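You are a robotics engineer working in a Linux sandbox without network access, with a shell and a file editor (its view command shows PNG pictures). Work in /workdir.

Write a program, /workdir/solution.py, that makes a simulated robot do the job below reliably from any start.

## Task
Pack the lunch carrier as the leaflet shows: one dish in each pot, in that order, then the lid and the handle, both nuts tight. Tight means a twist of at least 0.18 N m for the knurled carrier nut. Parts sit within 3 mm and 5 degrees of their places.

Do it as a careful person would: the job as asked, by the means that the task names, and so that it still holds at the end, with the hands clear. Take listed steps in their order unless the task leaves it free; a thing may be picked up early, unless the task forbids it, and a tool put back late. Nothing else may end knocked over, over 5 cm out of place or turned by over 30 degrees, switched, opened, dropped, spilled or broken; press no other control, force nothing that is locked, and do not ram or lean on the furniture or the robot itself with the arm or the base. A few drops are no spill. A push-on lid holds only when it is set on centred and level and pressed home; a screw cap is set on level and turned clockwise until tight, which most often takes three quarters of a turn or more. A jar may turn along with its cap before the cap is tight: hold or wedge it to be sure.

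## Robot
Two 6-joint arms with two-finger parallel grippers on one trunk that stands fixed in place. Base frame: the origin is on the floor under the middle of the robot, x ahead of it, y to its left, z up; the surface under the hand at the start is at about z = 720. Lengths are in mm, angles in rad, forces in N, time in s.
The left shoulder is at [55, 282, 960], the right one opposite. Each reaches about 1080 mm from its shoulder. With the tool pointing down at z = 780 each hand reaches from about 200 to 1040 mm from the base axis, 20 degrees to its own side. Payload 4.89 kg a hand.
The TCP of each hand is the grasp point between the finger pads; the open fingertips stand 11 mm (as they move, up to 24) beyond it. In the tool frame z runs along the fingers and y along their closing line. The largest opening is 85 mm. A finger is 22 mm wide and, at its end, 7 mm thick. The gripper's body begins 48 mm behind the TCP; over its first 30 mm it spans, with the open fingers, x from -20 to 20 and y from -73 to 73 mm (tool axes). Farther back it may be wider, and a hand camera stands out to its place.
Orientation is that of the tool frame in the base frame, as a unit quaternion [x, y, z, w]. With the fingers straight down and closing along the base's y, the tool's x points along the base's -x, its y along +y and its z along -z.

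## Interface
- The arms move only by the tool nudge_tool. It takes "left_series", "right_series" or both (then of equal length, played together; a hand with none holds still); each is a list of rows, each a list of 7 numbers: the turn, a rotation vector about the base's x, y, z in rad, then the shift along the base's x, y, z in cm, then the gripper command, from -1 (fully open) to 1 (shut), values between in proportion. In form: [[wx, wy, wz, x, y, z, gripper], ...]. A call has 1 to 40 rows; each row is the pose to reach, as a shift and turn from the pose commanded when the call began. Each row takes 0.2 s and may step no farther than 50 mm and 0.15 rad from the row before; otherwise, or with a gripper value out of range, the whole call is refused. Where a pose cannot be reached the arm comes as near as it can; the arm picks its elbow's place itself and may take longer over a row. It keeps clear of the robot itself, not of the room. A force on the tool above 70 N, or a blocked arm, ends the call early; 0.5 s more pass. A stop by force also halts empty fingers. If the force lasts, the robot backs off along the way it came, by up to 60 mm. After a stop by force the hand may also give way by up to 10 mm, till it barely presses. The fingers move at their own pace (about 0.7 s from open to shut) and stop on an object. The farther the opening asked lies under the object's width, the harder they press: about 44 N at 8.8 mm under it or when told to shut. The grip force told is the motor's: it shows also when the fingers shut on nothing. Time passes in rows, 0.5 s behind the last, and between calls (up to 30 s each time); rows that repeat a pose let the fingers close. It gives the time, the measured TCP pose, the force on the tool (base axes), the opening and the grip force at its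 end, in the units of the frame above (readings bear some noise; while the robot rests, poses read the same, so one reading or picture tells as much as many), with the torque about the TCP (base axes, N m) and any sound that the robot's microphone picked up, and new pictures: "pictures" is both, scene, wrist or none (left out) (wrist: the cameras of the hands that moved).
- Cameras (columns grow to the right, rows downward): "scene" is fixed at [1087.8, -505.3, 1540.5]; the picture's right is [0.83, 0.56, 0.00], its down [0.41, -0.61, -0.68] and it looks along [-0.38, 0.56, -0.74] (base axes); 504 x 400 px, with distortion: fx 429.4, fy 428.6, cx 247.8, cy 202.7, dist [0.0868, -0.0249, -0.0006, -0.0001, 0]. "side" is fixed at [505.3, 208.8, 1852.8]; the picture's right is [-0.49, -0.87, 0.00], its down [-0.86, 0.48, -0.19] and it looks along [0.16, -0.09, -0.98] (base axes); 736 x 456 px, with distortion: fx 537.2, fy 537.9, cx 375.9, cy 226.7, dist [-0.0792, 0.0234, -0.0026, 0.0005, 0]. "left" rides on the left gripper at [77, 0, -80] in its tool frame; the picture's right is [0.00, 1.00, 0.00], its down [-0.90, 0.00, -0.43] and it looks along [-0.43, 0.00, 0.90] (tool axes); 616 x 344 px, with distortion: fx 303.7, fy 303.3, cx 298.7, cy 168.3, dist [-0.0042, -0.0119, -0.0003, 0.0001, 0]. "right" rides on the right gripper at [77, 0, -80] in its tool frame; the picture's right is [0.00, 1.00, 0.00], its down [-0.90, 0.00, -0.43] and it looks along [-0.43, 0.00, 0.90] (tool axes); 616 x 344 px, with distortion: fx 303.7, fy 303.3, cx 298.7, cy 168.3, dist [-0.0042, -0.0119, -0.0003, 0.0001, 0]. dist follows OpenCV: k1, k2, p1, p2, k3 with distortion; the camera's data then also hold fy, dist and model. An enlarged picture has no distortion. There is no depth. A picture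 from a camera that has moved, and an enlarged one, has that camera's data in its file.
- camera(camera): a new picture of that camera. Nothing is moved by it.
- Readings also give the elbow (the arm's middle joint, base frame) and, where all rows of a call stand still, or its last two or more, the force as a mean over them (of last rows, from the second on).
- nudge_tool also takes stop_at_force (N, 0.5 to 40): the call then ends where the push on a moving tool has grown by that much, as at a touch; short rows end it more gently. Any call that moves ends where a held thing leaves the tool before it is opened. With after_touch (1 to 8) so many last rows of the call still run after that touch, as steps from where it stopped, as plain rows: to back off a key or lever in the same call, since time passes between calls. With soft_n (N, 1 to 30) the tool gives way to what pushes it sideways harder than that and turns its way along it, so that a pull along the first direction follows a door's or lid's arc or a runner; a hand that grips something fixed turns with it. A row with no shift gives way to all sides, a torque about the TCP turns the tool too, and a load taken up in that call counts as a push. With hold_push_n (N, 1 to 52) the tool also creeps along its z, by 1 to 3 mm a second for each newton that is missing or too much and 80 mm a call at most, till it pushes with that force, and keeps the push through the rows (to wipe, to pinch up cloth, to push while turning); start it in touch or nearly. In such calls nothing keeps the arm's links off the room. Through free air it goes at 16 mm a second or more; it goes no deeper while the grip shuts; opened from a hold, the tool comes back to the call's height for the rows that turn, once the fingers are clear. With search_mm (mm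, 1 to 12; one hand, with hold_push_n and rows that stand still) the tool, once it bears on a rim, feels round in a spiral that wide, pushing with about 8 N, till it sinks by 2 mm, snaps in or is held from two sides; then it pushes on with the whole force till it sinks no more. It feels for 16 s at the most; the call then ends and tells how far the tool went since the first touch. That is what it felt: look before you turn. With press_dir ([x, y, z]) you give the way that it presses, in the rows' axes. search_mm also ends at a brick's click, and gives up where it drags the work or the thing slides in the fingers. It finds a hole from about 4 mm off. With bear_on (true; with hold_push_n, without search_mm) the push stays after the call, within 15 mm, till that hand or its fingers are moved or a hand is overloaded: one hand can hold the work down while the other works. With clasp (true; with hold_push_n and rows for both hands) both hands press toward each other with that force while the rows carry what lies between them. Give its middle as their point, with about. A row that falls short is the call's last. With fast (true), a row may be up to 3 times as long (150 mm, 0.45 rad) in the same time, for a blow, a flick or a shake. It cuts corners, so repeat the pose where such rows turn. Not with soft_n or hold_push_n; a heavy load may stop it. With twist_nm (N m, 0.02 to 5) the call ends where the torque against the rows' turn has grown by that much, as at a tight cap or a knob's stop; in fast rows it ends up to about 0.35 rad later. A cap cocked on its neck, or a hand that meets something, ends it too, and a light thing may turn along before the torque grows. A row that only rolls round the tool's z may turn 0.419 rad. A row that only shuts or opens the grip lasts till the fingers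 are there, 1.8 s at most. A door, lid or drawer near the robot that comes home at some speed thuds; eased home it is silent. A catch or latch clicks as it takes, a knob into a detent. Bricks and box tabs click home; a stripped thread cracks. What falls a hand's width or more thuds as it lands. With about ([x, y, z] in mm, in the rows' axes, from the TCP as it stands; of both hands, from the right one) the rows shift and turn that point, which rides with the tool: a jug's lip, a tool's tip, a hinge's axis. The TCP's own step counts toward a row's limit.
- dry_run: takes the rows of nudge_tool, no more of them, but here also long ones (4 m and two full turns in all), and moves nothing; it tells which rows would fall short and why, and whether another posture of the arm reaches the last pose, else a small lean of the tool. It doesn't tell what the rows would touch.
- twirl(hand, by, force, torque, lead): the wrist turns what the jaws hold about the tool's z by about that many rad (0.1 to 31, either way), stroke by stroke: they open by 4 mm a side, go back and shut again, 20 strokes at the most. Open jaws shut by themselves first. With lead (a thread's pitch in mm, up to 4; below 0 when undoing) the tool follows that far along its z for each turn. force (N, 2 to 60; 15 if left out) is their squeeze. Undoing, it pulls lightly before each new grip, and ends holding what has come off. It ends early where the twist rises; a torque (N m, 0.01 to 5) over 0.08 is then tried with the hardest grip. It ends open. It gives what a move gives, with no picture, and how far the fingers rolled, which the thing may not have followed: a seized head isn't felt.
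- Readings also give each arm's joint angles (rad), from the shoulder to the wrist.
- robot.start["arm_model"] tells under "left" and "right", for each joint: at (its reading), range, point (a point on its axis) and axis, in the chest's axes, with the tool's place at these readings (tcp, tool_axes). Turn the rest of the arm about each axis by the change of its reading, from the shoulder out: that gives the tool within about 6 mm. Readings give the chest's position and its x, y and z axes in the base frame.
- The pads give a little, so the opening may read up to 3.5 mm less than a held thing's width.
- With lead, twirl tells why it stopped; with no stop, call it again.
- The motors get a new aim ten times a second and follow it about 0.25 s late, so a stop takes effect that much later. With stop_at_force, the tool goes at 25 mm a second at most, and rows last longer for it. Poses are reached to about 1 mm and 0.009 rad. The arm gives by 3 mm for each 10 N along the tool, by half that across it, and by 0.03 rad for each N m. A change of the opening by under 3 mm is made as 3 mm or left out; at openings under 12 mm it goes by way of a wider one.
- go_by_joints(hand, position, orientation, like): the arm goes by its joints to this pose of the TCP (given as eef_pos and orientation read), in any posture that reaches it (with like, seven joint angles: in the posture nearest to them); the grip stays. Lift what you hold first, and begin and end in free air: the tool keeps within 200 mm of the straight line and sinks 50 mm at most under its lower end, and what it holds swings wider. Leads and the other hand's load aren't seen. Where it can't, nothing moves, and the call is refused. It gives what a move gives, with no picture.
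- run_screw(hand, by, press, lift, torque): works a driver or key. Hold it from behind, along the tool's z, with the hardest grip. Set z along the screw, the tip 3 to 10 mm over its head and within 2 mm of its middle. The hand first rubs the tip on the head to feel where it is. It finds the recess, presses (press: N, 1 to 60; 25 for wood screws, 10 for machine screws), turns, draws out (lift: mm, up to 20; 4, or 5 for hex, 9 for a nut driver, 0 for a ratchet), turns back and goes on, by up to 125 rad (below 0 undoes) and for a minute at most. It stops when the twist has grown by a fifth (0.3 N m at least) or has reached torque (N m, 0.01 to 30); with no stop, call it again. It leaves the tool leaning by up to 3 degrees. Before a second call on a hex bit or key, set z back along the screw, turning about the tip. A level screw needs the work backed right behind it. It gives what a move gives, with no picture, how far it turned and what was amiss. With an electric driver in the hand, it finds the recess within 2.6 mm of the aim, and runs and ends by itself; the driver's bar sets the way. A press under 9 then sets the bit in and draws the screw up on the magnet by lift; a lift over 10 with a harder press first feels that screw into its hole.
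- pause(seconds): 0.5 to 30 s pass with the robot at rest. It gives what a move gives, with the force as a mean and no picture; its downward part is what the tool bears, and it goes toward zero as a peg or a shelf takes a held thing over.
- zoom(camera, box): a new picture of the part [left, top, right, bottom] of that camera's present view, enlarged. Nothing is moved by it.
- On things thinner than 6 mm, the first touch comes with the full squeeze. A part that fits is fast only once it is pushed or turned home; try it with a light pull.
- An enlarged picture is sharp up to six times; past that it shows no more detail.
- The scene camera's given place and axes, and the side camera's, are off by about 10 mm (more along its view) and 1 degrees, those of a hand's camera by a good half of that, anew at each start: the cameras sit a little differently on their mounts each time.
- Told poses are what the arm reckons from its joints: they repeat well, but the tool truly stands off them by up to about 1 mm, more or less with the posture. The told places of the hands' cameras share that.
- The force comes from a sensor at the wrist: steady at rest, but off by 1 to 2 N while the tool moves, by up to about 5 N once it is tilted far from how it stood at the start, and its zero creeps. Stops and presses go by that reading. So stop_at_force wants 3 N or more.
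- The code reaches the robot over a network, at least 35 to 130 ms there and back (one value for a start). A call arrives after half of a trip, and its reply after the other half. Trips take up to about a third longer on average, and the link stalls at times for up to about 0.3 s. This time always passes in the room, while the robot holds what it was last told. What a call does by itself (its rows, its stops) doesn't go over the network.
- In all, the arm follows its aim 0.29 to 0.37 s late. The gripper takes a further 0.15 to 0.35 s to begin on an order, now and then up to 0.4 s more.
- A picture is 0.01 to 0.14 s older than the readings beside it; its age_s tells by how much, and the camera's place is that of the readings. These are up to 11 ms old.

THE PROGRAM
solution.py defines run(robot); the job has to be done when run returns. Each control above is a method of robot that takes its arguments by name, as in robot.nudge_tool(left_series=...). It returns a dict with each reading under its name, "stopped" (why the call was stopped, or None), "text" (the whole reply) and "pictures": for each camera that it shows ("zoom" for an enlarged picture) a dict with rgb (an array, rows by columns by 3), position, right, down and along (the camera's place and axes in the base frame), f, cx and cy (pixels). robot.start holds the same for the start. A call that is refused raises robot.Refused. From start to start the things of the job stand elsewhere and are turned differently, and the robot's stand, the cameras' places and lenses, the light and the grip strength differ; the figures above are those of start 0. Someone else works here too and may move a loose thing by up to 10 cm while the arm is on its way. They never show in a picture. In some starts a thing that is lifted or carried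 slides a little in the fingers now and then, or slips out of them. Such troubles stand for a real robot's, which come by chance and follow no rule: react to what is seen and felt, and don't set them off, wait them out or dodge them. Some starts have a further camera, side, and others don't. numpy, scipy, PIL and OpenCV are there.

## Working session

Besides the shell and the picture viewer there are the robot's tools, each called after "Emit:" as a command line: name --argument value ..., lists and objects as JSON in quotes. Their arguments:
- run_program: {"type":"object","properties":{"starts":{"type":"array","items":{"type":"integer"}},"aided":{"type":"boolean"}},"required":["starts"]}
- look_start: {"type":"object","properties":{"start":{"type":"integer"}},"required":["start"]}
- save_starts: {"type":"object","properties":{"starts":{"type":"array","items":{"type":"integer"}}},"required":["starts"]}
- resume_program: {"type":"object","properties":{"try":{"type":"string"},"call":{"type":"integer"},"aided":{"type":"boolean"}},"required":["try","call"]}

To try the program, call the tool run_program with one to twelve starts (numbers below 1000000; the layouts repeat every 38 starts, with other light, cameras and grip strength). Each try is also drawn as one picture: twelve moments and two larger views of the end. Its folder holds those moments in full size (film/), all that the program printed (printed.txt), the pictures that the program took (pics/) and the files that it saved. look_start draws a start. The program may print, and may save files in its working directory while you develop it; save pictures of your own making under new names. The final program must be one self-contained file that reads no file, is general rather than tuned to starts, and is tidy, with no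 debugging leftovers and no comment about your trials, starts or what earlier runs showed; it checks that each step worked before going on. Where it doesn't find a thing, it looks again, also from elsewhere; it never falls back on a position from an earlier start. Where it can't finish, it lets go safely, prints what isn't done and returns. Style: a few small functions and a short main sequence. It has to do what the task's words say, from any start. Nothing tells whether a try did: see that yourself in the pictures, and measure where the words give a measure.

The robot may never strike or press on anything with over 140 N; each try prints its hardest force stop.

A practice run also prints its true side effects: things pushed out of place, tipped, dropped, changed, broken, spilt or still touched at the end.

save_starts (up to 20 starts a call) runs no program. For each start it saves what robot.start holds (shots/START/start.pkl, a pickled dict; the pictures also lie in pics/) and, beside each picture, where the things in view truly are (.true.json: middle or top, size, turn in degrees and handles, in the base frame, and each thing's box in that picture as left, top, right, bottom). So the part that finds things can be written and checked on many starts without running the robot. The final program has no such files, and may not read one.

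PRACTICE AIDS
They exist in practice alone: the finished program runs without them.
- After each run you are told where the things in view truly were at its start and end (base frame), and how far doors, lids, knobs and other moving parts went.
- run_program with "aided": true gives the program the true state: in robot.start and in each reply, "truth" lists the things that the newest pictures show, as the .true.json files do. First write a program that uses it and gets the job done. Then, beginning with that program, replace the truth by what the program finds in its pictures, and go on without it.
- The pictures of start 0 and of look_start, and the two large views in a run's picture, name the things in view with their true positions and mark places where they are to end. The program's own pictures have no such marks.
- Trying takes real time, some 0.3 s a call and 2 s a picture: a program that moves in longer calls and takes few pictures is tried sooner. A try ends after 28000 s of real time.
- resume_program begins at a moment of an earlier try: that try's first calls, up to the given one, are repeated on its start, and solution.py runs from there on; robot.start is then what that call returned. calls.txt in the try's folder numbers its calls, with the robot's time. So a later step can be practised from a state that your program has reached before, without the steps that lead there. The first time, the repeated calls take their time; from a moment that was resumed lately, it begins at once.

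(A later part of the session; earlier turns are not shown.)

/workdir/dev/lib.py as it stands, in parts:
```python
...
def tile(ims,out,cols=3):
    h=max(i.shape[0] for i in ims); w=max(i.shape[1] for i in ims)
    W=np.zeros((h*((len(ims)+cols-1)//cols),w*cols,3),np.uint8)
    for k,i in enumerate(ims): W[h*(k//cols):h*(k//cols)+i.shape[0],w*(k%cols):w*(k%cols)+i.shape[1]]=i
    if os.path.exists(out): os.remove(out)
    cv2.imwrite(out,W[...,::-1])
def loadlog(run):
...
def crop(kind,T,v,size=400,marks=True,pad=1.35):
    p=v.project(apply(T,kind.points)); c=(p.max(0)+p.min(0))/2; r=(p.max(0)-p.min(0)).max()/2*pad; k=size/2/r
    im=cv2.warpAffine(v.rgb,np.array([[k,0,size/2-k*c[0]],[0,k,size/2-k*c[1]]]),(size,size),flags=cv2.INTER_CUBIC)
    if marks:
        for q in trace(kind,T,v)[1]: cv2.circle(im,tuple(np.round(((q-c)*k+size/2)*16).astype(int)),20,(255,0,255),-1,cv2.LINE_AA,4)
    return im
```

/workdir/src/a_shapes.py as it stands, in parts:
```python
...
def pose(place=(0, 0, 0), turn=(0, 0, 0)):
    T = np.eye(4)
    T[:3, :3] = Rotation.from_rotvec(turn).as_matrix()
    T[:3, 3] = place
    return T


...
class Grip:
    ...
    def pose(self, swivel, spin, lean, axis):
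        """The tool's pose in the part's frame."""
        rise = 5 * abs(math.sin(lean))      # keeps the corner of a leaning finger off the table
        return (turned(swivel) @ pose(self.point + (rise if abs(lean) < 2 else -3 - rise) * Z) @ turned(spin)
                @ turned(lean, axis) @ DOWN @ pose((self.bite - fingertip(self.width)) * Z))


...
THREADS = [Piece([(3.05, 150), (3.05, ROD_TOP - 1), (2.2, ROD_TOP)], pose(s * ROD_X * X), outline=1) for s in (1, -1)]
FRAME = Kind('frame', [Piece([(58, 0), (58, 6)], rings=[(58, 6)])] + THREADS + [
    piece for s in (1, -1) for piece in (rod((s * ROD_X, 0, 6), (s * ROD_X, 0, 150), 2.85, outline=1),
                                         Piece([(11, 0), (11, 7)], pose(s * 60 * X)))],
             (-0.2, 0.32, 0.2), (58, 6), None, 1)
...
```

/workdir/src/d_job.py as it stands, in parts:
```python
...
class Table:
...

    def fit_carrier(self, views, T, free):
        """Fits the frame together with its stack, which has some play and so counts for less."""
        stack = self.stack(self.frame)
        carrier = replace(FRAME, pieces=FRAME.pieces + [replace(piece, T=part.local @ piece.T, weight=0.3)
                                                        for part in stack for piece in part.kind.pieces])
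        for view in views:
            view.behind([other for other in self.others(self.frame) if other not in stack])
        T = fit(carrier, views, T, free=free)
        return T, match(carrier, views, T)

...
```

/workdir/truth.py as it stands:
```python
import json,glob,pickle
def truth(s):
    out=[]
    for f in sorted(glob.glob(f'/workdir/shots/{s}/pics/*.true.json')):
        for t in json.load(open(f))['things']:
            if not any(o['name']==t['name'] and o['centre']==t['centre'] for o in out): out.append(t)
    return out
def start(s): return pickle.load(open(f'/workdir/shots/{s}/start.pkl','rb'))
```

```bash
cd /workdir; for s in 71 73; do echo == $s; grep -v " see \|carrier 0" runs/030_start$s/log.txt | grep -v "stop.*twist\|PACK" | cut -c1-215 | head -90; done
```

```text
== 71
[  27    39 p11] calibrate right lid [674.67 -75.82 730.  ] True [  1.07   2.71 -10.5 ] [-0.57 -0.07 -0.34]
[  43    70 p17] calibrate left pot [683.71 273.29 730.  ] True [2.01 0.93 8.56] [ 0.23  0.25 -0.7 ]
[  98   144 p43] PLAN pot 1 ('left', array([-0.  ,  0.  ,  0.65]), array([0.  , 0.  , 1.57])) 0.4s
[ 115   172 p48]    stop left stopped in row 5 (left hand): the held thing left the tool;  [890.1, 253.1, 813.5] [0.1, -0.3, -0.3] 0.0 []
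[ 115   172 p48] >>> Trying again: the pot slipped out of the fingers.
[ 127   186 p52] PLAN pot 1 ('left', array([ 0.06, -0.08,  0.64]), array([ 0.1 , -0.  ,  1.57])) 0.4s
[ 146   212 p58]    load ['pot 0.85', 'frame 0.92'] w 4.8 38.9 d [-0.05  0.13 -0.26] [-0.04  0.11  0.05] frame d [-0.37 -0.03] |  [ 0.4 -0.1 -0.1] yaw -0.2 tilt 0.4 |  [ 0.1 -0.  -0.3] yaw -0.1 tilt 0.0
[ 152   228 p58]    stop left stopped in row 7 (left hand): the force on the tool changed  [752.4, 90.8, 780.9] [0.7, 0.3, 0.8] 4.8 []
[ 152   228 p58]    release pot [-0.24  0.12  5.85] gf 38.6
[ 164   244 p62] PLAN corn cake 1 None 0.4s
[ 164   244 p62] PLAN corn cake 6 ('right', array([-0.  ,  0.05,  0.  ]), array([ 0.32, -0.32,  0.79])) 1.1s
[ 182   274 p65]    pinch 56 opening 49.6 width 49.1 force 2.0 calls 7
[ 188   287 p65]    stop right stopped in row 8 (right hand): the force on the tool changed [739.5, 6.2, 756.8] [0.4, 0.7, -1.0] 48.8 []
[ 188   287 p65]    release corn cake [743.82  10.18 730.29] gf 1.9
[ 200   301 p69] PLAN corn cake 1 ('left', array([-0.  ,  0.  ,  1.04]), array([ 0.  ,  0.  , -0.52])) 2.5s
[ 222   338 p74]    pinch 56 opening 49.6 width 49.7 force 2.1 calls 7
[ 227   346 p75]    load ['corn cake 0.99', 'frame 0.90'] w 49.7 1.9 d [1.26 0.   1.04] [-0.  0. -0.] frame d [ 0.53 -0.27] |  [-0.7  0.5 -0.6] yaw 0.0 tilt 0.0 |  [ 0.4 -0.4 -0.2] yaw -0.2 tilt 0.0
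[ 231   354 p75]    release corn cake [ 0.22 -0.46 12.  ] gf 1.5
[ 243   369 p79] PLAN corn cake 1 ('left', array([-0.  , -0.  , -0.52]), array([0.  , 0.  , 0.52])) 1.7s
[ 264   399 p84]    pinch 56 opening 49.6 width 49.1 force 2.0 calls 7
[ 267   403 p85]    load ['corn cake 0.96', 'frame 0.93'] w 49.1 1.8 d [ 1.44 -0.    1.21] [-0. -0.  0.] frame d [ 0.04 -0.29] |  [-1.2 -1.1 -1. ] yaw 0.0 tilt 0.4 |  [ 0.2 -0.2 -0.3] yaw 0.1 tilt 0.0
[ 271   411 p85]    release corn cake [ 0.2  -0.04 12.24] gf 2.6
[ 283   425 p89] PLAN pot 1 ('left', array([-0.  ,  0.  ,  1.57]), array([0.  , 0.  , 1.57])) 0.8s
[ 303   453 p95]    load ['pot 0.91', 'frame 0.92'] w 4.8 39.2 d [ 0.38 -0.04 -0.94] [ 0.2  -0.   -0.93] frame d [-0.37  0.17] |  [-0.2 -0.3 -0.8] yaw -0.0 tilt 0.1 |  [-0.2 -0.  -0.2] yaw 0.1 tilt 0.0
[ 308   467 p95]    stop left stopped in row 7 (left hand): the force on the tool changed  [752.5, 92.1, 813.2] [-0.3, 0.2, 0.5] 4.8 []
[ 308   467 p95]    release pot [-0.41 -0.19 39.64] gf 39.3
[ 320   482 p99] PLAN pork patty 1 ('right', array([-0. , -0.1,  0. ]), array([ 0.07, -0.07,  0.79])) 1.6s
[ 350   529 p104]    pinch 54 opening 51.7 width 52.0 force 1.8 calls 15
[ 355   536 p105]    load ['pork patty 1.00', 'frame 0.88'] w 52.0 2.3 d [-0.22 -0.   -0.17] [ 0.  0. -0.] frame d [ 0.59 -0.09] |  [-0.1  0.3 -0.6] yaw 0.0 tilt 0.3 |  [ 0.2 -0.7  0.5] yaw 0.5 tilt 0.0
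[ 359   543 p105]    release pork patty [-0.29 -0.12 45.75] gf 2.0
[ 371   558 p109] PLAN pot 1 ('left', array([ 0.26,  0.16, -1.02]), array([ 0.3 ,  0.  , -1.56])) 0.3s
[ 392   603 p115]    load ['pot 0.93', 'frame 0.87'] w 4.8 39.3 d [-0.33  0.99 -0.21] [-1.36  0.31 -0.62] frame d [-0.41 -0.2 ] |  [ 0.6 -0.3 -0.9] yaw 0.0 tilt 0.3 |  [-0.2 -0.3 -0.1] yaw -0.2 tilt 0.0
[ 397   616 p115]    stop left stopped in row 8 (left hand): the force on the tool changed  [752.5, 87.1, 849.3] [0.7, 1.1, 0.9] 4.8 []
[ 397   616 p115]    release pot [-0.75  0.27 73.27] gf 39.1
[ 409   632 p119] PLAN sauce tub 1 ('left', array([-0.01, -0.23,  0.  ]), array([0.  , 0.  , 0.52])) 2.8s
[ 425   658 p124]    stop left stopped in row 5 (left hand): the held thing left the tool;  [592.9, -202.9, 751.3] [-0.3, 1.0, 0.5] 48.0 []
[ 428   661 p124]    pinch 49 opening 47.2 width 48.0 force 3.2 calls 5
[ 433   669 p125]    load ['sauce tub 0.99', 'frame 0.83'] w 48.0 3.6 d [-0.14  0.   -0.12] [-0. -0.  0.] frame d [ 0.43 -0.07] |  [ 0.2  0.7 -1.5] yaw 0.0 tilt -0.8 |  [ 0.1 -0.3 -0.5] yaw 0.2 tilt 0.0
[ 437   676 p125]    release sauce tub [-0.08  0.08 80.28] gf 4.0
[ 449   690 p129] PLAN pot 1 ('left', array([-0.  ,  0.  ,  0.01]), array([ 0.  ,  0.  , -1.57])) 0.2s
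[ 469   718 p135]    load ['pot 0.91', 'frame 0.83'] w 4.8 39.0 d [0.26 0.16 2.16] [ 0.23 -0.11  0.6 ] frame d [-0.15 -0.75] |  [ 0.3 -1.3  0.1] yaw 0.4 tilt -0.6 |  [-0.7 -0.8 -0.8] yaw -0.8 tilt 0.0
[ 474   729 p135]    stop left stopped in row 6 (left hand): the force on the tool changed  [751.3, 93.6, 884.5] [1.5, 0.4, 1.2] 4.8 []
[ 474   729 p135]    release pot [ -0.12   0.11 108.94] gf 39.2
[ 486   744 p139] PLAN flan 1 ('right', array([ 0. , -0.2, -0. ]), array([-0.  , -0.2 , -0.01])) 1.1s
[ 508   780 p144]    pinch 54 opening 47.0 width 46.8 force 2.0 calls 7
[ 513   788 p145]    load ['flan 0.77', 'frame 0.82'] w 46.8 1.6 d [-0.32 -0.   -0.23] [ 0. -0. -0.] frame d [ 0.34 -0.32] |  [ 0.2  0.4 -0. ] yaw 0.0 tilt 0.3 |  [-0.5 -0.9  0.4] yaw -0.3 tilt 0.0
[ 517   795 p145]    release flan [ -0.28   0.13 114.2 ] gf 2.5
[ 529   808 p149] PLAN lid 1 ('left', array([ 0., -0.,  0.]), array([ 0., -0., -0.])) 0.1s
[ 550   842 p155]    load ['lid 0.93', 'frame 0.75'] w 22.0 42.4 d [-0.33 -0.74  0.15] [0.04 0.29 0.21] frame d [0.51 0.11] |  [ 0.3 -0.8 -0. ] yaw 0.5 tilt 0.2 |  [-0.1 -0.  -1.1] yaw -0.6 tilt 0.0
[ 555   852 p155]    stop left stopped in row 7 (left hand): the force on the tool changed  [804.4, 93.4, 908.2] [0.4, 0.1, 0.5] 22.0 []
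[ 555   852 p155]    release lid [  0.04   0.09 142.24] gf 41.5
[ 567   866 p159] PLAN handle 1 ('left', array([-0.  , -0.  ,  1.57]), array([-0.  ,  0.  ,  1.56])) 0.2s
[ 587   893 p165]    load ['handle 0.96', 'frame 0.87'] w 17.6 41.9 d [-0.18 -0.3   1.82] [ 0.82  1.4  -0.01] frame d [-0.42 -0.05] |  [ 0.4  0.8 -1.7] yaw 0.4 tilt 0.8 |  [-0.9 -0.  -0.1] yaw -1.1 tilt 0.0
[ 595   906 p166]    load ['handle 0.95', 'frame 0.87'] w 17.6 41.5 d [0.59 0.06 0.34] [0.13 0.09 0.  ] frame d [-0.05 -0.18] |  [ 0.2  0.2 -1.5] yaw -0.3 tilt -0.9 |  [-1.  -0.2 -0.1] yaw -1.0 tilt 0.0
[ 600   916 p166]    stop left stopped in row 7 (left hand): the force on the tool changed  [803.9, 90.8, 943.2] [0.5, 0.7, 1.1] 17.6 []
[ 600   916 p166]    release handle [ -1.35  -0.46 148.27] gf 42.1
[ 612   934 p170] FASTEN
[ 616   937 p172] PLAN nut 1 ('right', array([-0. , -0.2,  0. ]), array([ 0.19, -0.05,  1.3 ])) 0.9s
[ 638   975 p179]    load ['nut 0.98', 'frame 0.85'] w 26.8 19.0 d [-0.22 -0.09  2.06] [-0.35 -0.27 -0.  ] frame d [-0.12 -0.39] |  [ 0.8  0.6 -0.9] yaw 0.0 tilt 0.4 |  [-1.1 -1.4  0.4] yaw -0.4 tilt 0.0
[ 641   981 p179]    stop right stopped in row 14 (right hand): the force on the tool change [802.3, 19.7, 934.2] [0.2, -0.2, -1.0] 26.8 []
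[ 646   985 p181]    load ['nut 0.98', 'frame 0.80'] w 26.8 19.9 d [-0.01 -0.13 -0.4 ] [ 0.29 -1.96 -0.  ] frame d [-0.2  -0.99] |  [ 0.4 -0.3 -0.7] yaw 0.0 tilt -0.0 |  [-1.3 -2.4  0.4] yaw -0.4 tilt 0.0
[ 649   990 p181]    stop right stopped in row 10 (right hand): the force on the tool change [801.6, 18.3, 935.8] [-0.4, -0.5, 0.5] 26.8 []
[ 654   995 p183]    load ['nut 0.99', 'frame 0.82'] w 26.8 19.5 d [-0.58 -0.    0.5 ] [-0.27 -0.51 -0.  ] frame d [0.05 0.39] |  [ 0.6  0.2 -0.9] yaw 0.0 tilt 0.5 |  [-1.3 -2.   0.4] yaw -0.4 tilt 0.0
[ 657  1001 p183]    stop right stopped in row 14 (right hand): the force on the tool change [803.0, 20.4, 933.9] [-0.6, -0.5, -0.7] 26.8 []
[ 662  1005 p185]    load ['nut 0.98', 'frame 0.82'] w 26.8 19.7 d [-0.84  0.17  0.04] [ 0.23 -4.62 -0.03] frame d [-0.03  0.13] |  [-0.2 -0.1 -0.7] yaw 0.0 tilt -0.1 |  [-1.3 -1.9  0.4] yaw -0.4 tilt 0.0
[ 665  1011 p185]    stop right stopped in row 12 (right hand): the force on the tool change [801.4, 22.1, 936.2] [-0.3, 0.5, 1.0] 26.8 []
[ 670  1015 p187]    load ['nut 0.98', 'frame 0.83'] w 26.8 19.4 d [-0.06 -0.52 -0.25] [-0.26  0.53  0.  ] frame d [-0.12 -0.51] |  [ 0.8 -0.5 -0.3] yaw 0.0 tilt -0.4 |  [-1.4 -2.4  0.4] yaw -0.4 tilt 0.0
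[ 673  1021 p187]    stop right stopped in row 11 (right hand): the force on the tool change [803.8, 20.5, 935.9] [-0.2, 0.0, -0.2] 26.8 []
[ 678  1025 p189]    load ['nut 0.99', 'frame 0.84'] w 26.8 19.6 d [ 0.32  0.32 -0.12] [ 0.21 -0.21  0.  ] frame d [0.   0.82] |  [ 0.2 -0.3  0. ] yaw 0.0 tilt -0.8 |  [-1.4 -1.6  0.4] yaw -0.3 tilt 0.0
[ 681  1030 p189]    stop right stopped in row 11 (right hand): the force on the tool change [801.8, 19.9, 935.9] [0.7, 0.3, 0.4] 26.8 []
[ 686  1035 p191]    load ['nut 0.99', 'frame 0.82'] w 26.8 19.4 d [-0.23  0.29 -0.01] [-0.26  0.    0.  ] frame d [0.18 0.11] |  [ 0.3 -0.5 -0.7] yaw 0.0 tilt -0.7 |  [-1.2 -1.5  0.4] yaw -0.3 tilt 0.0
[ 691  1044 p191]    stop right stopped in row 7 (right hand): the force on the tool changed [803.6, 23.1, 923.4] [-0.1, -0.5, 0.2] 26.8 []
[ 691  1044 p191]    release nut [-66.4   -0.59 158.76] gf 18.8
[ 703  1059 p195] PLAN nut 1 ('right', array([ 0.12, -0.43,  0.26]), array([ 0.45, -0.  ,  1.56])) 1.3s
[ 727  1091 p202]    load ['nut 0.93', 'frame 0.68'] w 26.8 20.0 d [ 1.97 -0.86 -3.2 ] [-0.63  0.68 -0.  ] frame d [-0.42 -2.89] |  [-0.3 -2.2  1.4] yaw 0.0 tilt 0.1 |  [-0.5 -3.6  0. ] yaw 0.5 tilt 0.0
[ 730  1096 p202]    stop right stopped in row 9 (right hand): the force on the tool changed [804.6, 151.7, 932.3] [0.7, 0.1, -0.1] 26.8 []
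[ 737  1103 p204]    load ['nut 0.95', 'frame 0.65'] w 26.8 20.2 d [-0.63  0.14  0.86] [ 0.24  0.28 -0.  ] frame d [0.34 0.97] |  [-0.3 -1.8  1.2] yaw 0.0 tilt -0.5 |  [-0.1 -2.7  0. ] yaw 0.9 tilt 0.0
[ 740  1108 p204]    stop right stopped in row 9 (right hand): the force on the tool changed [804.2, 151.4, 932.3] [1.0, -0.2, 0.3] 26.8 []
[ 747  1114 p206]    load ['nut 0.94', 'frame 0.71'] w 26.8 20.9 d [ 0.16  0.26 -0.32] [-0.34 -0.6   0.  ] frame d [0.04 0.63] |  [-0.1 -2.4  1.4] yaw 0.0 tilt -1.0 |  [-0.1 -2.   0. ] yaw 0.9 tilt 0.0
[ 750  1120 p206]    stop right stopped in row 8 (right hand): the force on the tool changed [803.6, 153.4, 933.5] [-0.5, -0.7, 1.1] 26.8 []
[ 757  1126 p208]    load ['nut 0.92', 'frame 0.63'] w 26.8 20.1 d [-0.09 -0.15  0.15] [ 0.28 -0.58  0.  ] frame d [-0.51 -2.54] |  [-0.2 -1.9  1.3] yaw 0.0 tilt -0.5 |  [-0.6 -4.6  0. ] yaw 0.6 tilt 0.0
[ 760  1131 p208]    stop right stopped in row 8 (right hand): the force on the tool changed [802.6, 150.4, 933.5] [-0.6, -1.0, -0.1] 26.8 []
[ 767  1137 p210]    load ['nut 0.91', 'frame 0.57'] w 26.8 20.3 d [-0.53 -0.17  0.11] [-0.1  -0.61 -0.  ] frame d [0.55 1.44] |  [-0.1 -1.8  1.4] yaw 0.0 tilt -0.3 |  [-0.1 -3.1  0. ] yaw 0.9 tilt 0.0
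[ 770  1142 p210]    stop right stopped in row 9 (right hand): the force on the tool changed [805.5, 151.7, 932.5] [-0.1, 0.1, -0.3] 26.8 []
[ 777  1149 p212]    load ['nut 0.89', 'frame 0.66'] w 26.8 19.8 d [ 0.06  0.35 -0.06] [0.42 0.56 0.01] frame d [0.09 1.47] |  [-0.4 -1.9  1.4] yaw 0.0 tilt 0.8 |  [ 0.  -1.7  0. ] yaw 0.8 tilt 0.0
[ 780  1154 p212]    stop right stopped in row 8 (right hand): the force on the tool changed [804.3, 151.6, 932.7] [1.0, -0.3, 1.0] 26.8 []
[ 787  1160 p214]    load ['nut 0.89', 'frame 0.65'] w 26.8 20.8 d [ 0.41 -0.05  0.25] [-0.51 -0.27 -0.01] frame d [-0.67 -2.13] |  [-0.2 -2.2  1.3] yaw 0.0 tilt -0.3 |  [-0.6 -3.8  0. ] yaw 0.7 tilt 0.0
[ 790  1166 p214]    stop right stopped in row 12 (right hand): the force on the tool change [804.3, 152.6, 932.3] [0.3, -1.2, 0.5] 26.8 []
[ 791  1168 p214] >>> Trying again: the nut does not go home.
[ 796  1178 p214]    stop right stopped in row 7 (right hand): the force on the tool changed [856.7, -68.7, 761.3] [-0.5, -0.2, 0.5] 26.8 []
== 73
[  27    40 p11] calibrate right lid [ 721.56 -133.36  730.  ] True [-0.21 -2.23  0.11] [ 0.1   0.11 -0.02]
[  43    70 p17] calibrate left pot [716.81 229.84 730.  ] True [-0.82  5.74 17.28] [0.39 0.19 1.05]
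[ 106   163 p47] PLAN pot 1 ('left', array([-0.  , -0.  , -1.56]), array([ 0.  , -0.  , -1.56])) 0.6s
[ 127   199 p53]    load ['pot 0.89', 'frame 0.97'] w 4.4 35.9 d [-0.4   0.12  2.03] [-0.31 -0.11 -4.12] frame d [-0.13 -1.01] |  [ 0.4 -0.1  0.9] yaw 0.2 tilt 0.5 |  [ 1.  -0.8  2.1] yaw 0.6 tilt 0.0
[ 131   209 p53]    stop left stopped in row 18 (left hand): the held thing left the tool; [789.4, 38.6, 831.2] [-0.5, 0.0, -0.1] 0.0 []
[ 131   209 p53] >>> Trying again: the pot slipped out of the fingers.
[ 143   225 p57] PLAN corn cake 1 ('right', array([-0. , -0.1,  0. ]), array([ 0.07, -0.07,  0.8 ])) 1.1s
[ 165   259 p62]    pinch 56 opening 49.6 width 50.4 force 2.1 calls 7
[ 170   266 p63]    load ['corn cake 0.96', 'frame 0.90'] w 50.4 2.1 d [1.1  0.   0.92] [ 0. -0.  0.] frame d [-0.21  0.02] |  [ 0.5  0.2 -0.1] yaw 0.0 tilt 0.0 |  [ 0.8  0.4 -0.1] yaw 0.4 tilt 0.0
[ 174   274 p63]    release corn cake [ 0.47 -0.32 12.31] gf 2.1
[ 186   289 p67] PLAN pot 1 ('left', array([-0.  ,  0.  ,  1.15]), array([-0. , -0. ,  1.6])) 0.3s
[ 207   322 p73]    load ['pot 0.89', 'frame 0.87'] w 4.8 36.3 d [-0.45 -1.02  0.58] [0.08 0.11 0.15] frame d [-0.98  0.18] |  [1.2 0.6 0. ] yaw -0.5 tilt 0.3 |  [0.  0.6 0.7] yaw 0.4 tilt 0.0
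[ 212   336 p73]    stop left stopped in row 8 (left hand): the force on the tool changed  [787.3, 43.1, 815.3] [-0.3, 0.7, 1.1] 4.8 []
[ 212   336 p73]    release pot [ 0.05  0.35 40.  ] gf 36.3
[ 224   351 p77] PLAN pork patty 1 ('right', array([-0. , -0.1,  0. ]), array([ 0.07, -0.07,  0.81])) 0.7s
[ 254   398 p82]    pinch 54 opening 51.7 width 52.1 force 1.4 calls 15
[ 259   406 p83]    load ['pork patty 1.00', 'frame 0.90'] w 52.1 0.9 d [ 0.7  -0.    0.58] [-0.  0.  0.] frame d [-0.75 -0.34] |  [ 1.3  0.9 -0.4] yaw 0.0 tilt 0.4 |  [0.2 0.7 0. ] yaw 0.5 tilt 0.0
[ 263   413 p83]    release pork patty [-0.02 -0.56 46.34] gf 1.6
[ 275   428 p87] PLAN pot 1 ('left', array([ 0.18,  0.24, -0.66]), array([ 0.3 ,  0.01, -1.54])) 0.1s
[ 296   461 p93]    load ['pot 0.96', 'frame 0.88'] w 4.8 35.9 d [-0.24  0.28 -0.65] [-1.03  0.51 -1.49] frame d [-0.24 -0.05] |  [ 0.2 -0.3  1.4] yaw 0.0 tilt 0.9 |  [0.6 0.6 1.1] yaw 0.5 tilt 0.0
[ 301   474 p93]    stop left stopped in row 7 (left hand): the force on the tool changed  [789.3, 36.7, 851.1] [-0.9, 0.2, 0.9] 4.8 []
[ 301   474 p93]    release pot [ 0.61  0.98 74.4 ] gf 36.2
[ 313   489 p97] PLAN sauce tub 1 ('right', array([-0. , -0.2,  0. ]), array([ 0.14, -0.14,  0.81])) 2.1s
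[ 333   522 p102]    pinch 49 opening 47.2 width 48.1 force 3.0 calls 5
[ 338   530 p103]    load ['sauce tub 0.97', 'frame 0.85'] w 48.1 3.0 d [0.08 0.   0.06] [ 0. -0.  0.] frame d [-0.67  0.09] |  [ 0.8  1.6 -0.9] yaw 0.0 tilt 0.3 |  [0.5 0.8 1. ] yaw 0.2 tilt 0.0
[ 342   537 p103]    release sauce tub [-0.43  0.39 80.54] gf 2.5
[ 354   551 p107] PLAN pot 1 ('left', array([ 0.27,  0.14, -1.09]), array([ 0.3 ,  0.01, -1.55])) 0.1s
[ 371   580 p112]    stop left stopped in row 5 (left hand): the held thing left the tool;  [619.2, 445.6, 816.4] [-0.5, 0.5, 0.1] 0.0 []
[ 371   580 p112] >>> Trying again: the pot slipped out of the fingers.
[ 383   597 p116] PLAN pot 1 ('left', array([ 0.27,  0.12, -1.15]), array([ 0.3 ,  0.01, -1.55])) 0.1s
[ 403   628 p122]    load ['pot 0.96', 'frame 0.79'] w 4.8 36.3 d [-0.71  0.38 -0.5 ] [-1.21  0.29 -1.37] frame d [-0.16 -0.63] |  [0.8 0.2 0.9] yaw 0.0 tilt 0.3 |  [ 1.1 -0.1  2.7] yaw 1.6 tilt 0.0
[ 406   635 p122]    stop left stopped in row 13 (left hand): the force on the tool changed [789.6, 35.7, 921.5] [-1.7, 1.1, 1.4] 4.8 []
[ 409   638 p123]    load ['pot 0.96', 'frame 0.76'] w 4.8 36.1 d [0.31 0.28 0.14] [-0.41  0.26  0.29] frame d [-0.23  0.23] |  [ 0.8 -0.   0.3] yaw -0.0 tilt 0.3 |  [0.8 0.2 2.7] yaw 1.6 tilt 0.0
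[ 412   644 p123]    stop left stopped in row 15 (left hand): the force on the tool changed [788.9, 35.9, 921.3] [-1.0, 0.8, 0.0] 4.8 []
[ 415   647 p124]    load ['pot 0.95', 'frame 0.77'] w 4.8 36.3 d [ 0.12 -0.35 -0.2 ] [0.06 0.02 0.11] frame d [ 0.82 -0.15] |  [ 0.4 -0.5  0.4] yaw -0.3 tilt -0.9 |  [1.7 0.  2.7] yaw 2.2 tilt 0.0
[ 418   654 p124]    stop left stopped in row 13 (left hand): the force on the tool changed [791.3, 33.7, 921.7] [-0.3, 0.4, 0.0] 4.8 []
[ 421   657 p125]    load ['pot 0.96', 'frame 0.79'] w 4.8 36.8 d [-0.06  0.26 -0.55] [-0.1   0.12 -0.01] frame d [-0.59 -0.  ] |  [0.8 0.3 1.1] yaw 0.2 tilt 0.5 |  [1.1 0.  2.7] yaw 1.6 tilt 0.0
[ 424   663 p125]    stop left stopped in row 12 (left hand): the force on the tool changed [791.2, 35.5, 922.6] [-0.5, 1.3, 1.3] 4.8 []
[ 427   666 p126]    load ['pot 0.97', 'frame 0.79'] w 4.8 36.7 d [-0.27  0.28  0.42] [-0.14  0.22  0.04] frame d [-0.13 -0.39] |  [ 0.6 -0.   0.7] yaw -0.7 tilt -0.6 |  [ 0.9 -0.4  2.7] yaw 1.6 tilt 0.0
[ 432   677 p126]    stop left stopped in row 7 (left hand): the force on the tool changed  [788.2, 34.9, 885.3] [0.0, 0.7, -0.6] 4.8 []
[ 432   677 p126]    release pot [  0.68  -1.05 107.24] gf 36.3
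[ 444   692 p130] PLAN flan 1 ('right', array([ 0.33, -0.17, -0.56]), array([ 0.01, -0.2 ,  0.04])) 0.6s
[ 466   730 p135]    pinch 54 opening 47.0 width 48.5 force 2.9 calls 7
[ 471   738 p136]    load ['flan 0.79', 'frame 0.85'] w 48.1 2.1 d [-0.21  0.   -0.17] [-0.  0.  0.] frame d [-0.31 -0.04] |  [ 0.3 -0.4  2.9] yaw 0.0 tilt -4.9 |  [1.  0.2 0.7] yaw 0.4 tilt 0.0
[ 475   745 p136]    release flan [ -0.37  -0.09 114.41] gf 2.6
[ 487   758 p140] PLAN lid 1 ('left', array([-0.01, -0.1 , -0.09]), array([ 0.  , -0.1 ,  0.04])) 0.1s
[ 508   801 p146]    load ['lid 0.91', 'frame 0.83'] w 22.0 39.0 d [-0.03 -0.04 -0.09] [0.36 0.13 0.09] frame d [-0.61 -0.23] |  [0.7 0.2 1.4] yaw -0.2 tilt 0.4 |  [ 0.9 -0.4  1.5] yaw 0.4 tilt 0.0
[ 513   812 p146]    stop left stopped in row 7 (left hand): the force on the tool changed  [838.5, 44.2, 910.0] [-0.2, 1.1, 0.5] 22.0 []
[ 513   812 p146]    release lid [ -0.43  -0.46 141.19] gf 39.1
[ 525   825 p150] PLAN handle 1 ('left', array([-0.07, -0.07,  0.77]), array([ 0.  , -0.1 ,  1.61])) 0.1s
[ 545   852 p156]    load ['handle 0.92', 'frame 0.84'] w 17.7 39.3 d [ 0.84 -0.49  1.26] [-0.25  1.4  -0.03] frame d [-0.26 -0.01] |  [ 0.9  0.6 -0.4] yaw 0.3 tilt 0.1 |  [0.9 0.4 1.1] yaw 0.3 tilt 0.0
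[ 550   862 p156]    stop left stopped in row 8 (left hand): the force on the tool changed  [838.2, 43.2, 944.7] [-0.4, 1.9, 1.5] 17.7 []
[ 550   862 p156]    release handle [  1.11   0.17 148.95] gf 38.8
[ 562   880 p160] FASTEN
[ 566   883 p162] PLAN nut 1 None 0.1s
[ 566   883 p162] PLAN nut 6 None 0.1s
[ 566   883 p162] PLAN nut 12 None 0.1s
[ 566   883 p162] PLAN nut 12 ('right', array([ 0.2 , -0.24,  0.03]), array([ 0.  , -0.33,  0.  ])) 0.2s
[ 575   904 p165] >>> Trying again: the nut has shifted.
[ 588   930 p169] PLAN nut 1 None 0.1s
[ 588   930 p169] PLAN nut 6 None 0.1s
[ 588   930 p169] PLAN nut 12 None 0.1s
[ 588   930 p169] PLAN nut 12 ('right', array([ 0.2 , -0.26,  0.01]), array([ 0.  , -0.33,  0.  ])) 0.2s
[ 596   944 p172] >>> Trying again: the nut has shifted.
[ 609   972 p176] PLAN nut 1 None 0.1s
[ 609   972 p176] PLAN nut 6 None 0.1s
[ 609   972 p176] PLAN nut 12 None 0.1s
[ 609   972 p176] PLAN nut 12 ('right', array([ 0.2 , -0.25,  0.02]), array([ 0.29, -0.16,  1.05])) 0.2s
[ 626  1004 p179]    release nut [682.83 102.4  744.14] gf 18.8
[ 638  1020 p183] PLAN nut 1 ('left', array([-0.85,  0.5 ,  1.04]), array([-0.6 , -0.02, -1.53])) 0.4s
[ 663  1068 p190]    load ['nut 0.93', 'frame 0.77'] w 26.4 16.7 d [ 1.95  0.04 -0.32] [ 2.24 -1.24  0.02] frame d [-0.26  0.14] |  [0.1 1.9 1.2] yaw 0.0 tilt 0.5 |  [0.8 0.4 0.6] yaw 0.1 tilt 0.0
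[ 666  1073 p190]    stop left stopped in row 9 (left hand): the force on the tool changed  [842.7, -14.6, 934.9] [-0.8, 2.0, 0.5] 26.4 []
[ 672  1078 p192]    load ['nut 0.93', 'frame 0.76'] w 26.4 16.9 d [ 0.18 -0.04 -0.27] [-0.17  0.12 -0.  ] frame d [-0.31  0.34] |  [0.  1.8 1.6] yaw 0.0 tilt -0.7 |  [0.5 0.8 0.6] yaw 0.3 tilt 0.0
[ 677  1087 p192]    stop left stopped in row 5 (left hand): the force on the tool changed  [842.3, -13.9, 923.2] [-0.8, 1.7, 0.9] 26.4 []
[ 677  1087 p192]    release nut [ 67.05  -0.19 160.12] gf 17.1
[ 689  1106 p196] PLAN nut 1 ('left', array([-0.16, -0.58, -0.26]), array([-0.51, -0.32, -1.01])) 1.2s
[ 713  1138 p203]    load ['nut 0.93', 'frame 0.75'] w 26.8 17.5 d [ 1.63  0.05 -1.25] [0.15 0.22 0.  ] frame d [-0.65  0.34] |  [0.2 1.1 1.2] yaw 0.0 tilt 0.4 |  [ 0.4  0.4 -0.1] yaw -0.3 tilt 0.0
[ 717  1145 p203]    stop left stopped in row 2 (left hand): the force on the tool changed  [832.7, 120.5, 927.3] [-1.6, 2.1, 0.4] 26.8 []
[ 724  1152 p205]    load ['nut 0.94', 'frame 0.75'] w 26.8 17.6 d [ 0.49 -0.13 -0.12] [-0.02  0.95  0.01] frame d [-0.06  0.03] |  [0.  0.9 0.7] yaw 0.0 tilt -0.3 |  [ 0.4  0.4 -0.1] yaw -0.5 tilt 0.0
[ 729  1161 p205]    stop left stopped in row 6 (left hand): the force on the tool changed  [832.4, 121.1, 921.2] [-0.7, 1.8, 1.2] 26.8 []
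[ 729  1161 p205]    release nut [-68.83  -0.63 160.32] gf 18.3
[ 741  1179 p209] TURN
[ 747  1188 p211]    measure nut 0.88 [837.9 112.6 890.6] yaw -88.3 tilt 0.0 ERR [0.9 0.6 0.6] yaw 0.0 tilt 0.0
[ 753  1197 p213]    measure nut 0.93 [837.8 112.5 890.2] yaw -88.3 tilt 0.0 ERR [0.8 0.5 0.2] yaw 0.0 tilt 0.0
[ 761  1208 p215]    measure nut 0.85 [842.5 -23.9 890.4] yaw 91.7 tilt 0.0 ERR [1.5 0.1 0.4] yaw 0.0 tilt 0.0
[ 767  1217 p217]    measure nut 0.96 [842.2 -23.4 889.7] yaw 91.7 tilt 0.0 ERR [ 1.2  0.6 -0.3] yaw 0.0 tilt 0.0
[1081  1837 p217]    stop right stopped in row 3 (right hand): the torque grew by the amount [842.5, -23.6, 915.2] [1.0, -0.7, -0.9] 26.0 []
[1085  1843 p217]    stop left stopped in row 3 (left hand): the torque grew by the amount  [838.0, 112.6, 915.2] [0.8, 2.3, -0.3] 26.0 []
[1115  1892 p217] tighten right strokes 39 0.03 0.04 0.05 0.05 0.05 0.04 0.06 0.04 0.06 0.05 0.03 0.04 0.05 0.05 0.05 0.05 0.05 0.04 -0.02 0.08 0.07 0.05 0.08 0.10 0.09 False
[1145  1941 p217] tighten left strokes 40 0.07 0.06 0.10 0.06 0.10 0.08 0.10 0.07 0.11 0.09 0.05 0.09 0.11 0.09 0.09 0.11 0.13 0.10 0.08 0.09 0.09 0.11 0.08 0.09 0.10 False
```

```bash
cd /workdir; ls -l --time-style=full-iso runs/030_start71 runs/030_start73 | cut -c30-120; grep -v " see \|carrier 0" runs/030_start71/log.txt | sed -n '/^\[ 79[6-9]/,/TURN/p' | cut -c1-215 | head -30
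cat > dev/t36.py <<'EOF'
from lib import *
run=sys.argv[1]; ns=list(map(int,sys.argv[2:])); ims=[]; seen=set()
TH=replace(FRAME,pieces=THREADS)
for e in loadlog(run):
    if e['tag']=='fit_carrier' and e['n'] in ns and e['n'] not in seen:
        seen.add(e['n']); t=e['t']; Tt=pose([*t['centre'][:2],730],Z*math.radians(t['yaw']))
        for v in e['get']():
            T=e['T']; H=v.hand.T; th=min(THREADS,key=lambda th:norm((T@th.T-H)[:2,3])); k=replace(FRAME,pieces=[th])
            im=crop(k,T,v,375,marks=False,pad=3.2); ims.append(im); ims.append(crop(k,T,v,375,pad=3.2))
tile(ims,'/workdir/o36.png',4)
EOF
python dev/t36.py 030_start71 638 727 757
```

```text
0480 1970-01-01 00:00:00.000000000 +0000 calls.txt
4096 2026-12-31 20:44:33.411798529 +0000 film
8614 1970-01-01 00:00:00.000000000 +0000 film.png
0479 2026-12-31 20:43:45.559797049 +0000 log.pkl
0396 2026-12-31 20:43:45.501663563 +0000 log.txt
0480 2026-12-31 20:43:30.123637175 +0000 pics
 232 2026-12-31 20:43:45.501663563 +0000 printed.txt
6819 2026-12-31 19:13:11.502820028 +0000 solution.py



7611 1970-01-01 00:00:00.000000000 +0000 calls.txt
4096 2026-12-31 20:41:55.539793647 +0000 film
8258 1970-01-01 00:00:00.000000000 +0000 film.png
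3372 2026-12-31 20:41:06.903792144 +0000 log.pkl
6306 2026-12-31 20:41:06.856499087 +0000 log.txt
0480 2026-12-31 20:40:49.189154679 +0000 pics
 324 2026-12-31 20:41:06.856499087 +0000 printed.txt
6819 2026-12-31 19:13:12.541478692 +0000 solution.py
[ 796  1178 p214]    stop right stopped in row 7 (right hand): the force on the tool changed [856.7, -68.7, 761.3] [-0.5, -0.2, 0.5] 26.8 []
[ 796  1178 p214]    release nut [862.52 -66.79 731.01] gf 19.4
[ 810  1206 p218] PLAN nut 1 ('right', array([-0.  , -0.45, -0.  ]), array([ 0.45, -0.01,  1.56])) 1.2s
[ 834  1242 p225]    load ['nut 0.88', 'frame 0.65'] w 26.0 20.3 d [ 1.48 -0.17 -1.48] [0.52 0.35 0.  ] frame d [0.12 0.84] |  [ 0.5 -1.9  1. ] yaw 0.0 tilt -0.1 |  [ 0.3  0.3 -0.7] yaw 0.4 tilt 0.0
[ 837  1246 p225]    stop right stopped in row 7 (right hand): the force on the tool changed [805.1, 154.3, 933.8] [-0.3, -1.5, 0.8] 26.0 []
[ 844  1253 p227]    load ['nut 0.88', 'frame 0.65'] w 26.0 20.2 d [-0.06 -0.17 -0.25] [-0.57  0.35 -0.  ] frame d [-0.79 -2.88] |  [ 0.  -2.   0.8] yaw 0.0 tilt 0.6 |  [-0.5 -2.6 -0.7] yaw 0.6 tilt 0.0
[ 847  1257 p227]    stop right stopped in row 6 (right hand): the force on the tool changed [804.3, 151.1, 934.6] [0.6, -0.3, -0.1] 26.0 []
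[ 854  1264 p229]    load ['nut 0.87', 'frame 0.66'] w 26.0 20.5 d [1.   0.21 1.47] [0.06 0.98 0.01] frame d [ 0.13 -0.36] |  [-0.7 -2.7  1. ] yaw 0.0 tilt 0.4 |  [-0.4 -3.  -0.7] yaw 0.9 tilt 0.0
[ 859  1273 p229]    stop right stopped in row 4 (right hand): the force on the tool changed [804.1, 151.8, 922.8] [0.0, 0.3, -0.5] 26.0 []
[ 859  1273 p229]    release nut [ 68.95  -0.05 161.23] gf 19.8
[ 871  1288 p233] TURN
```

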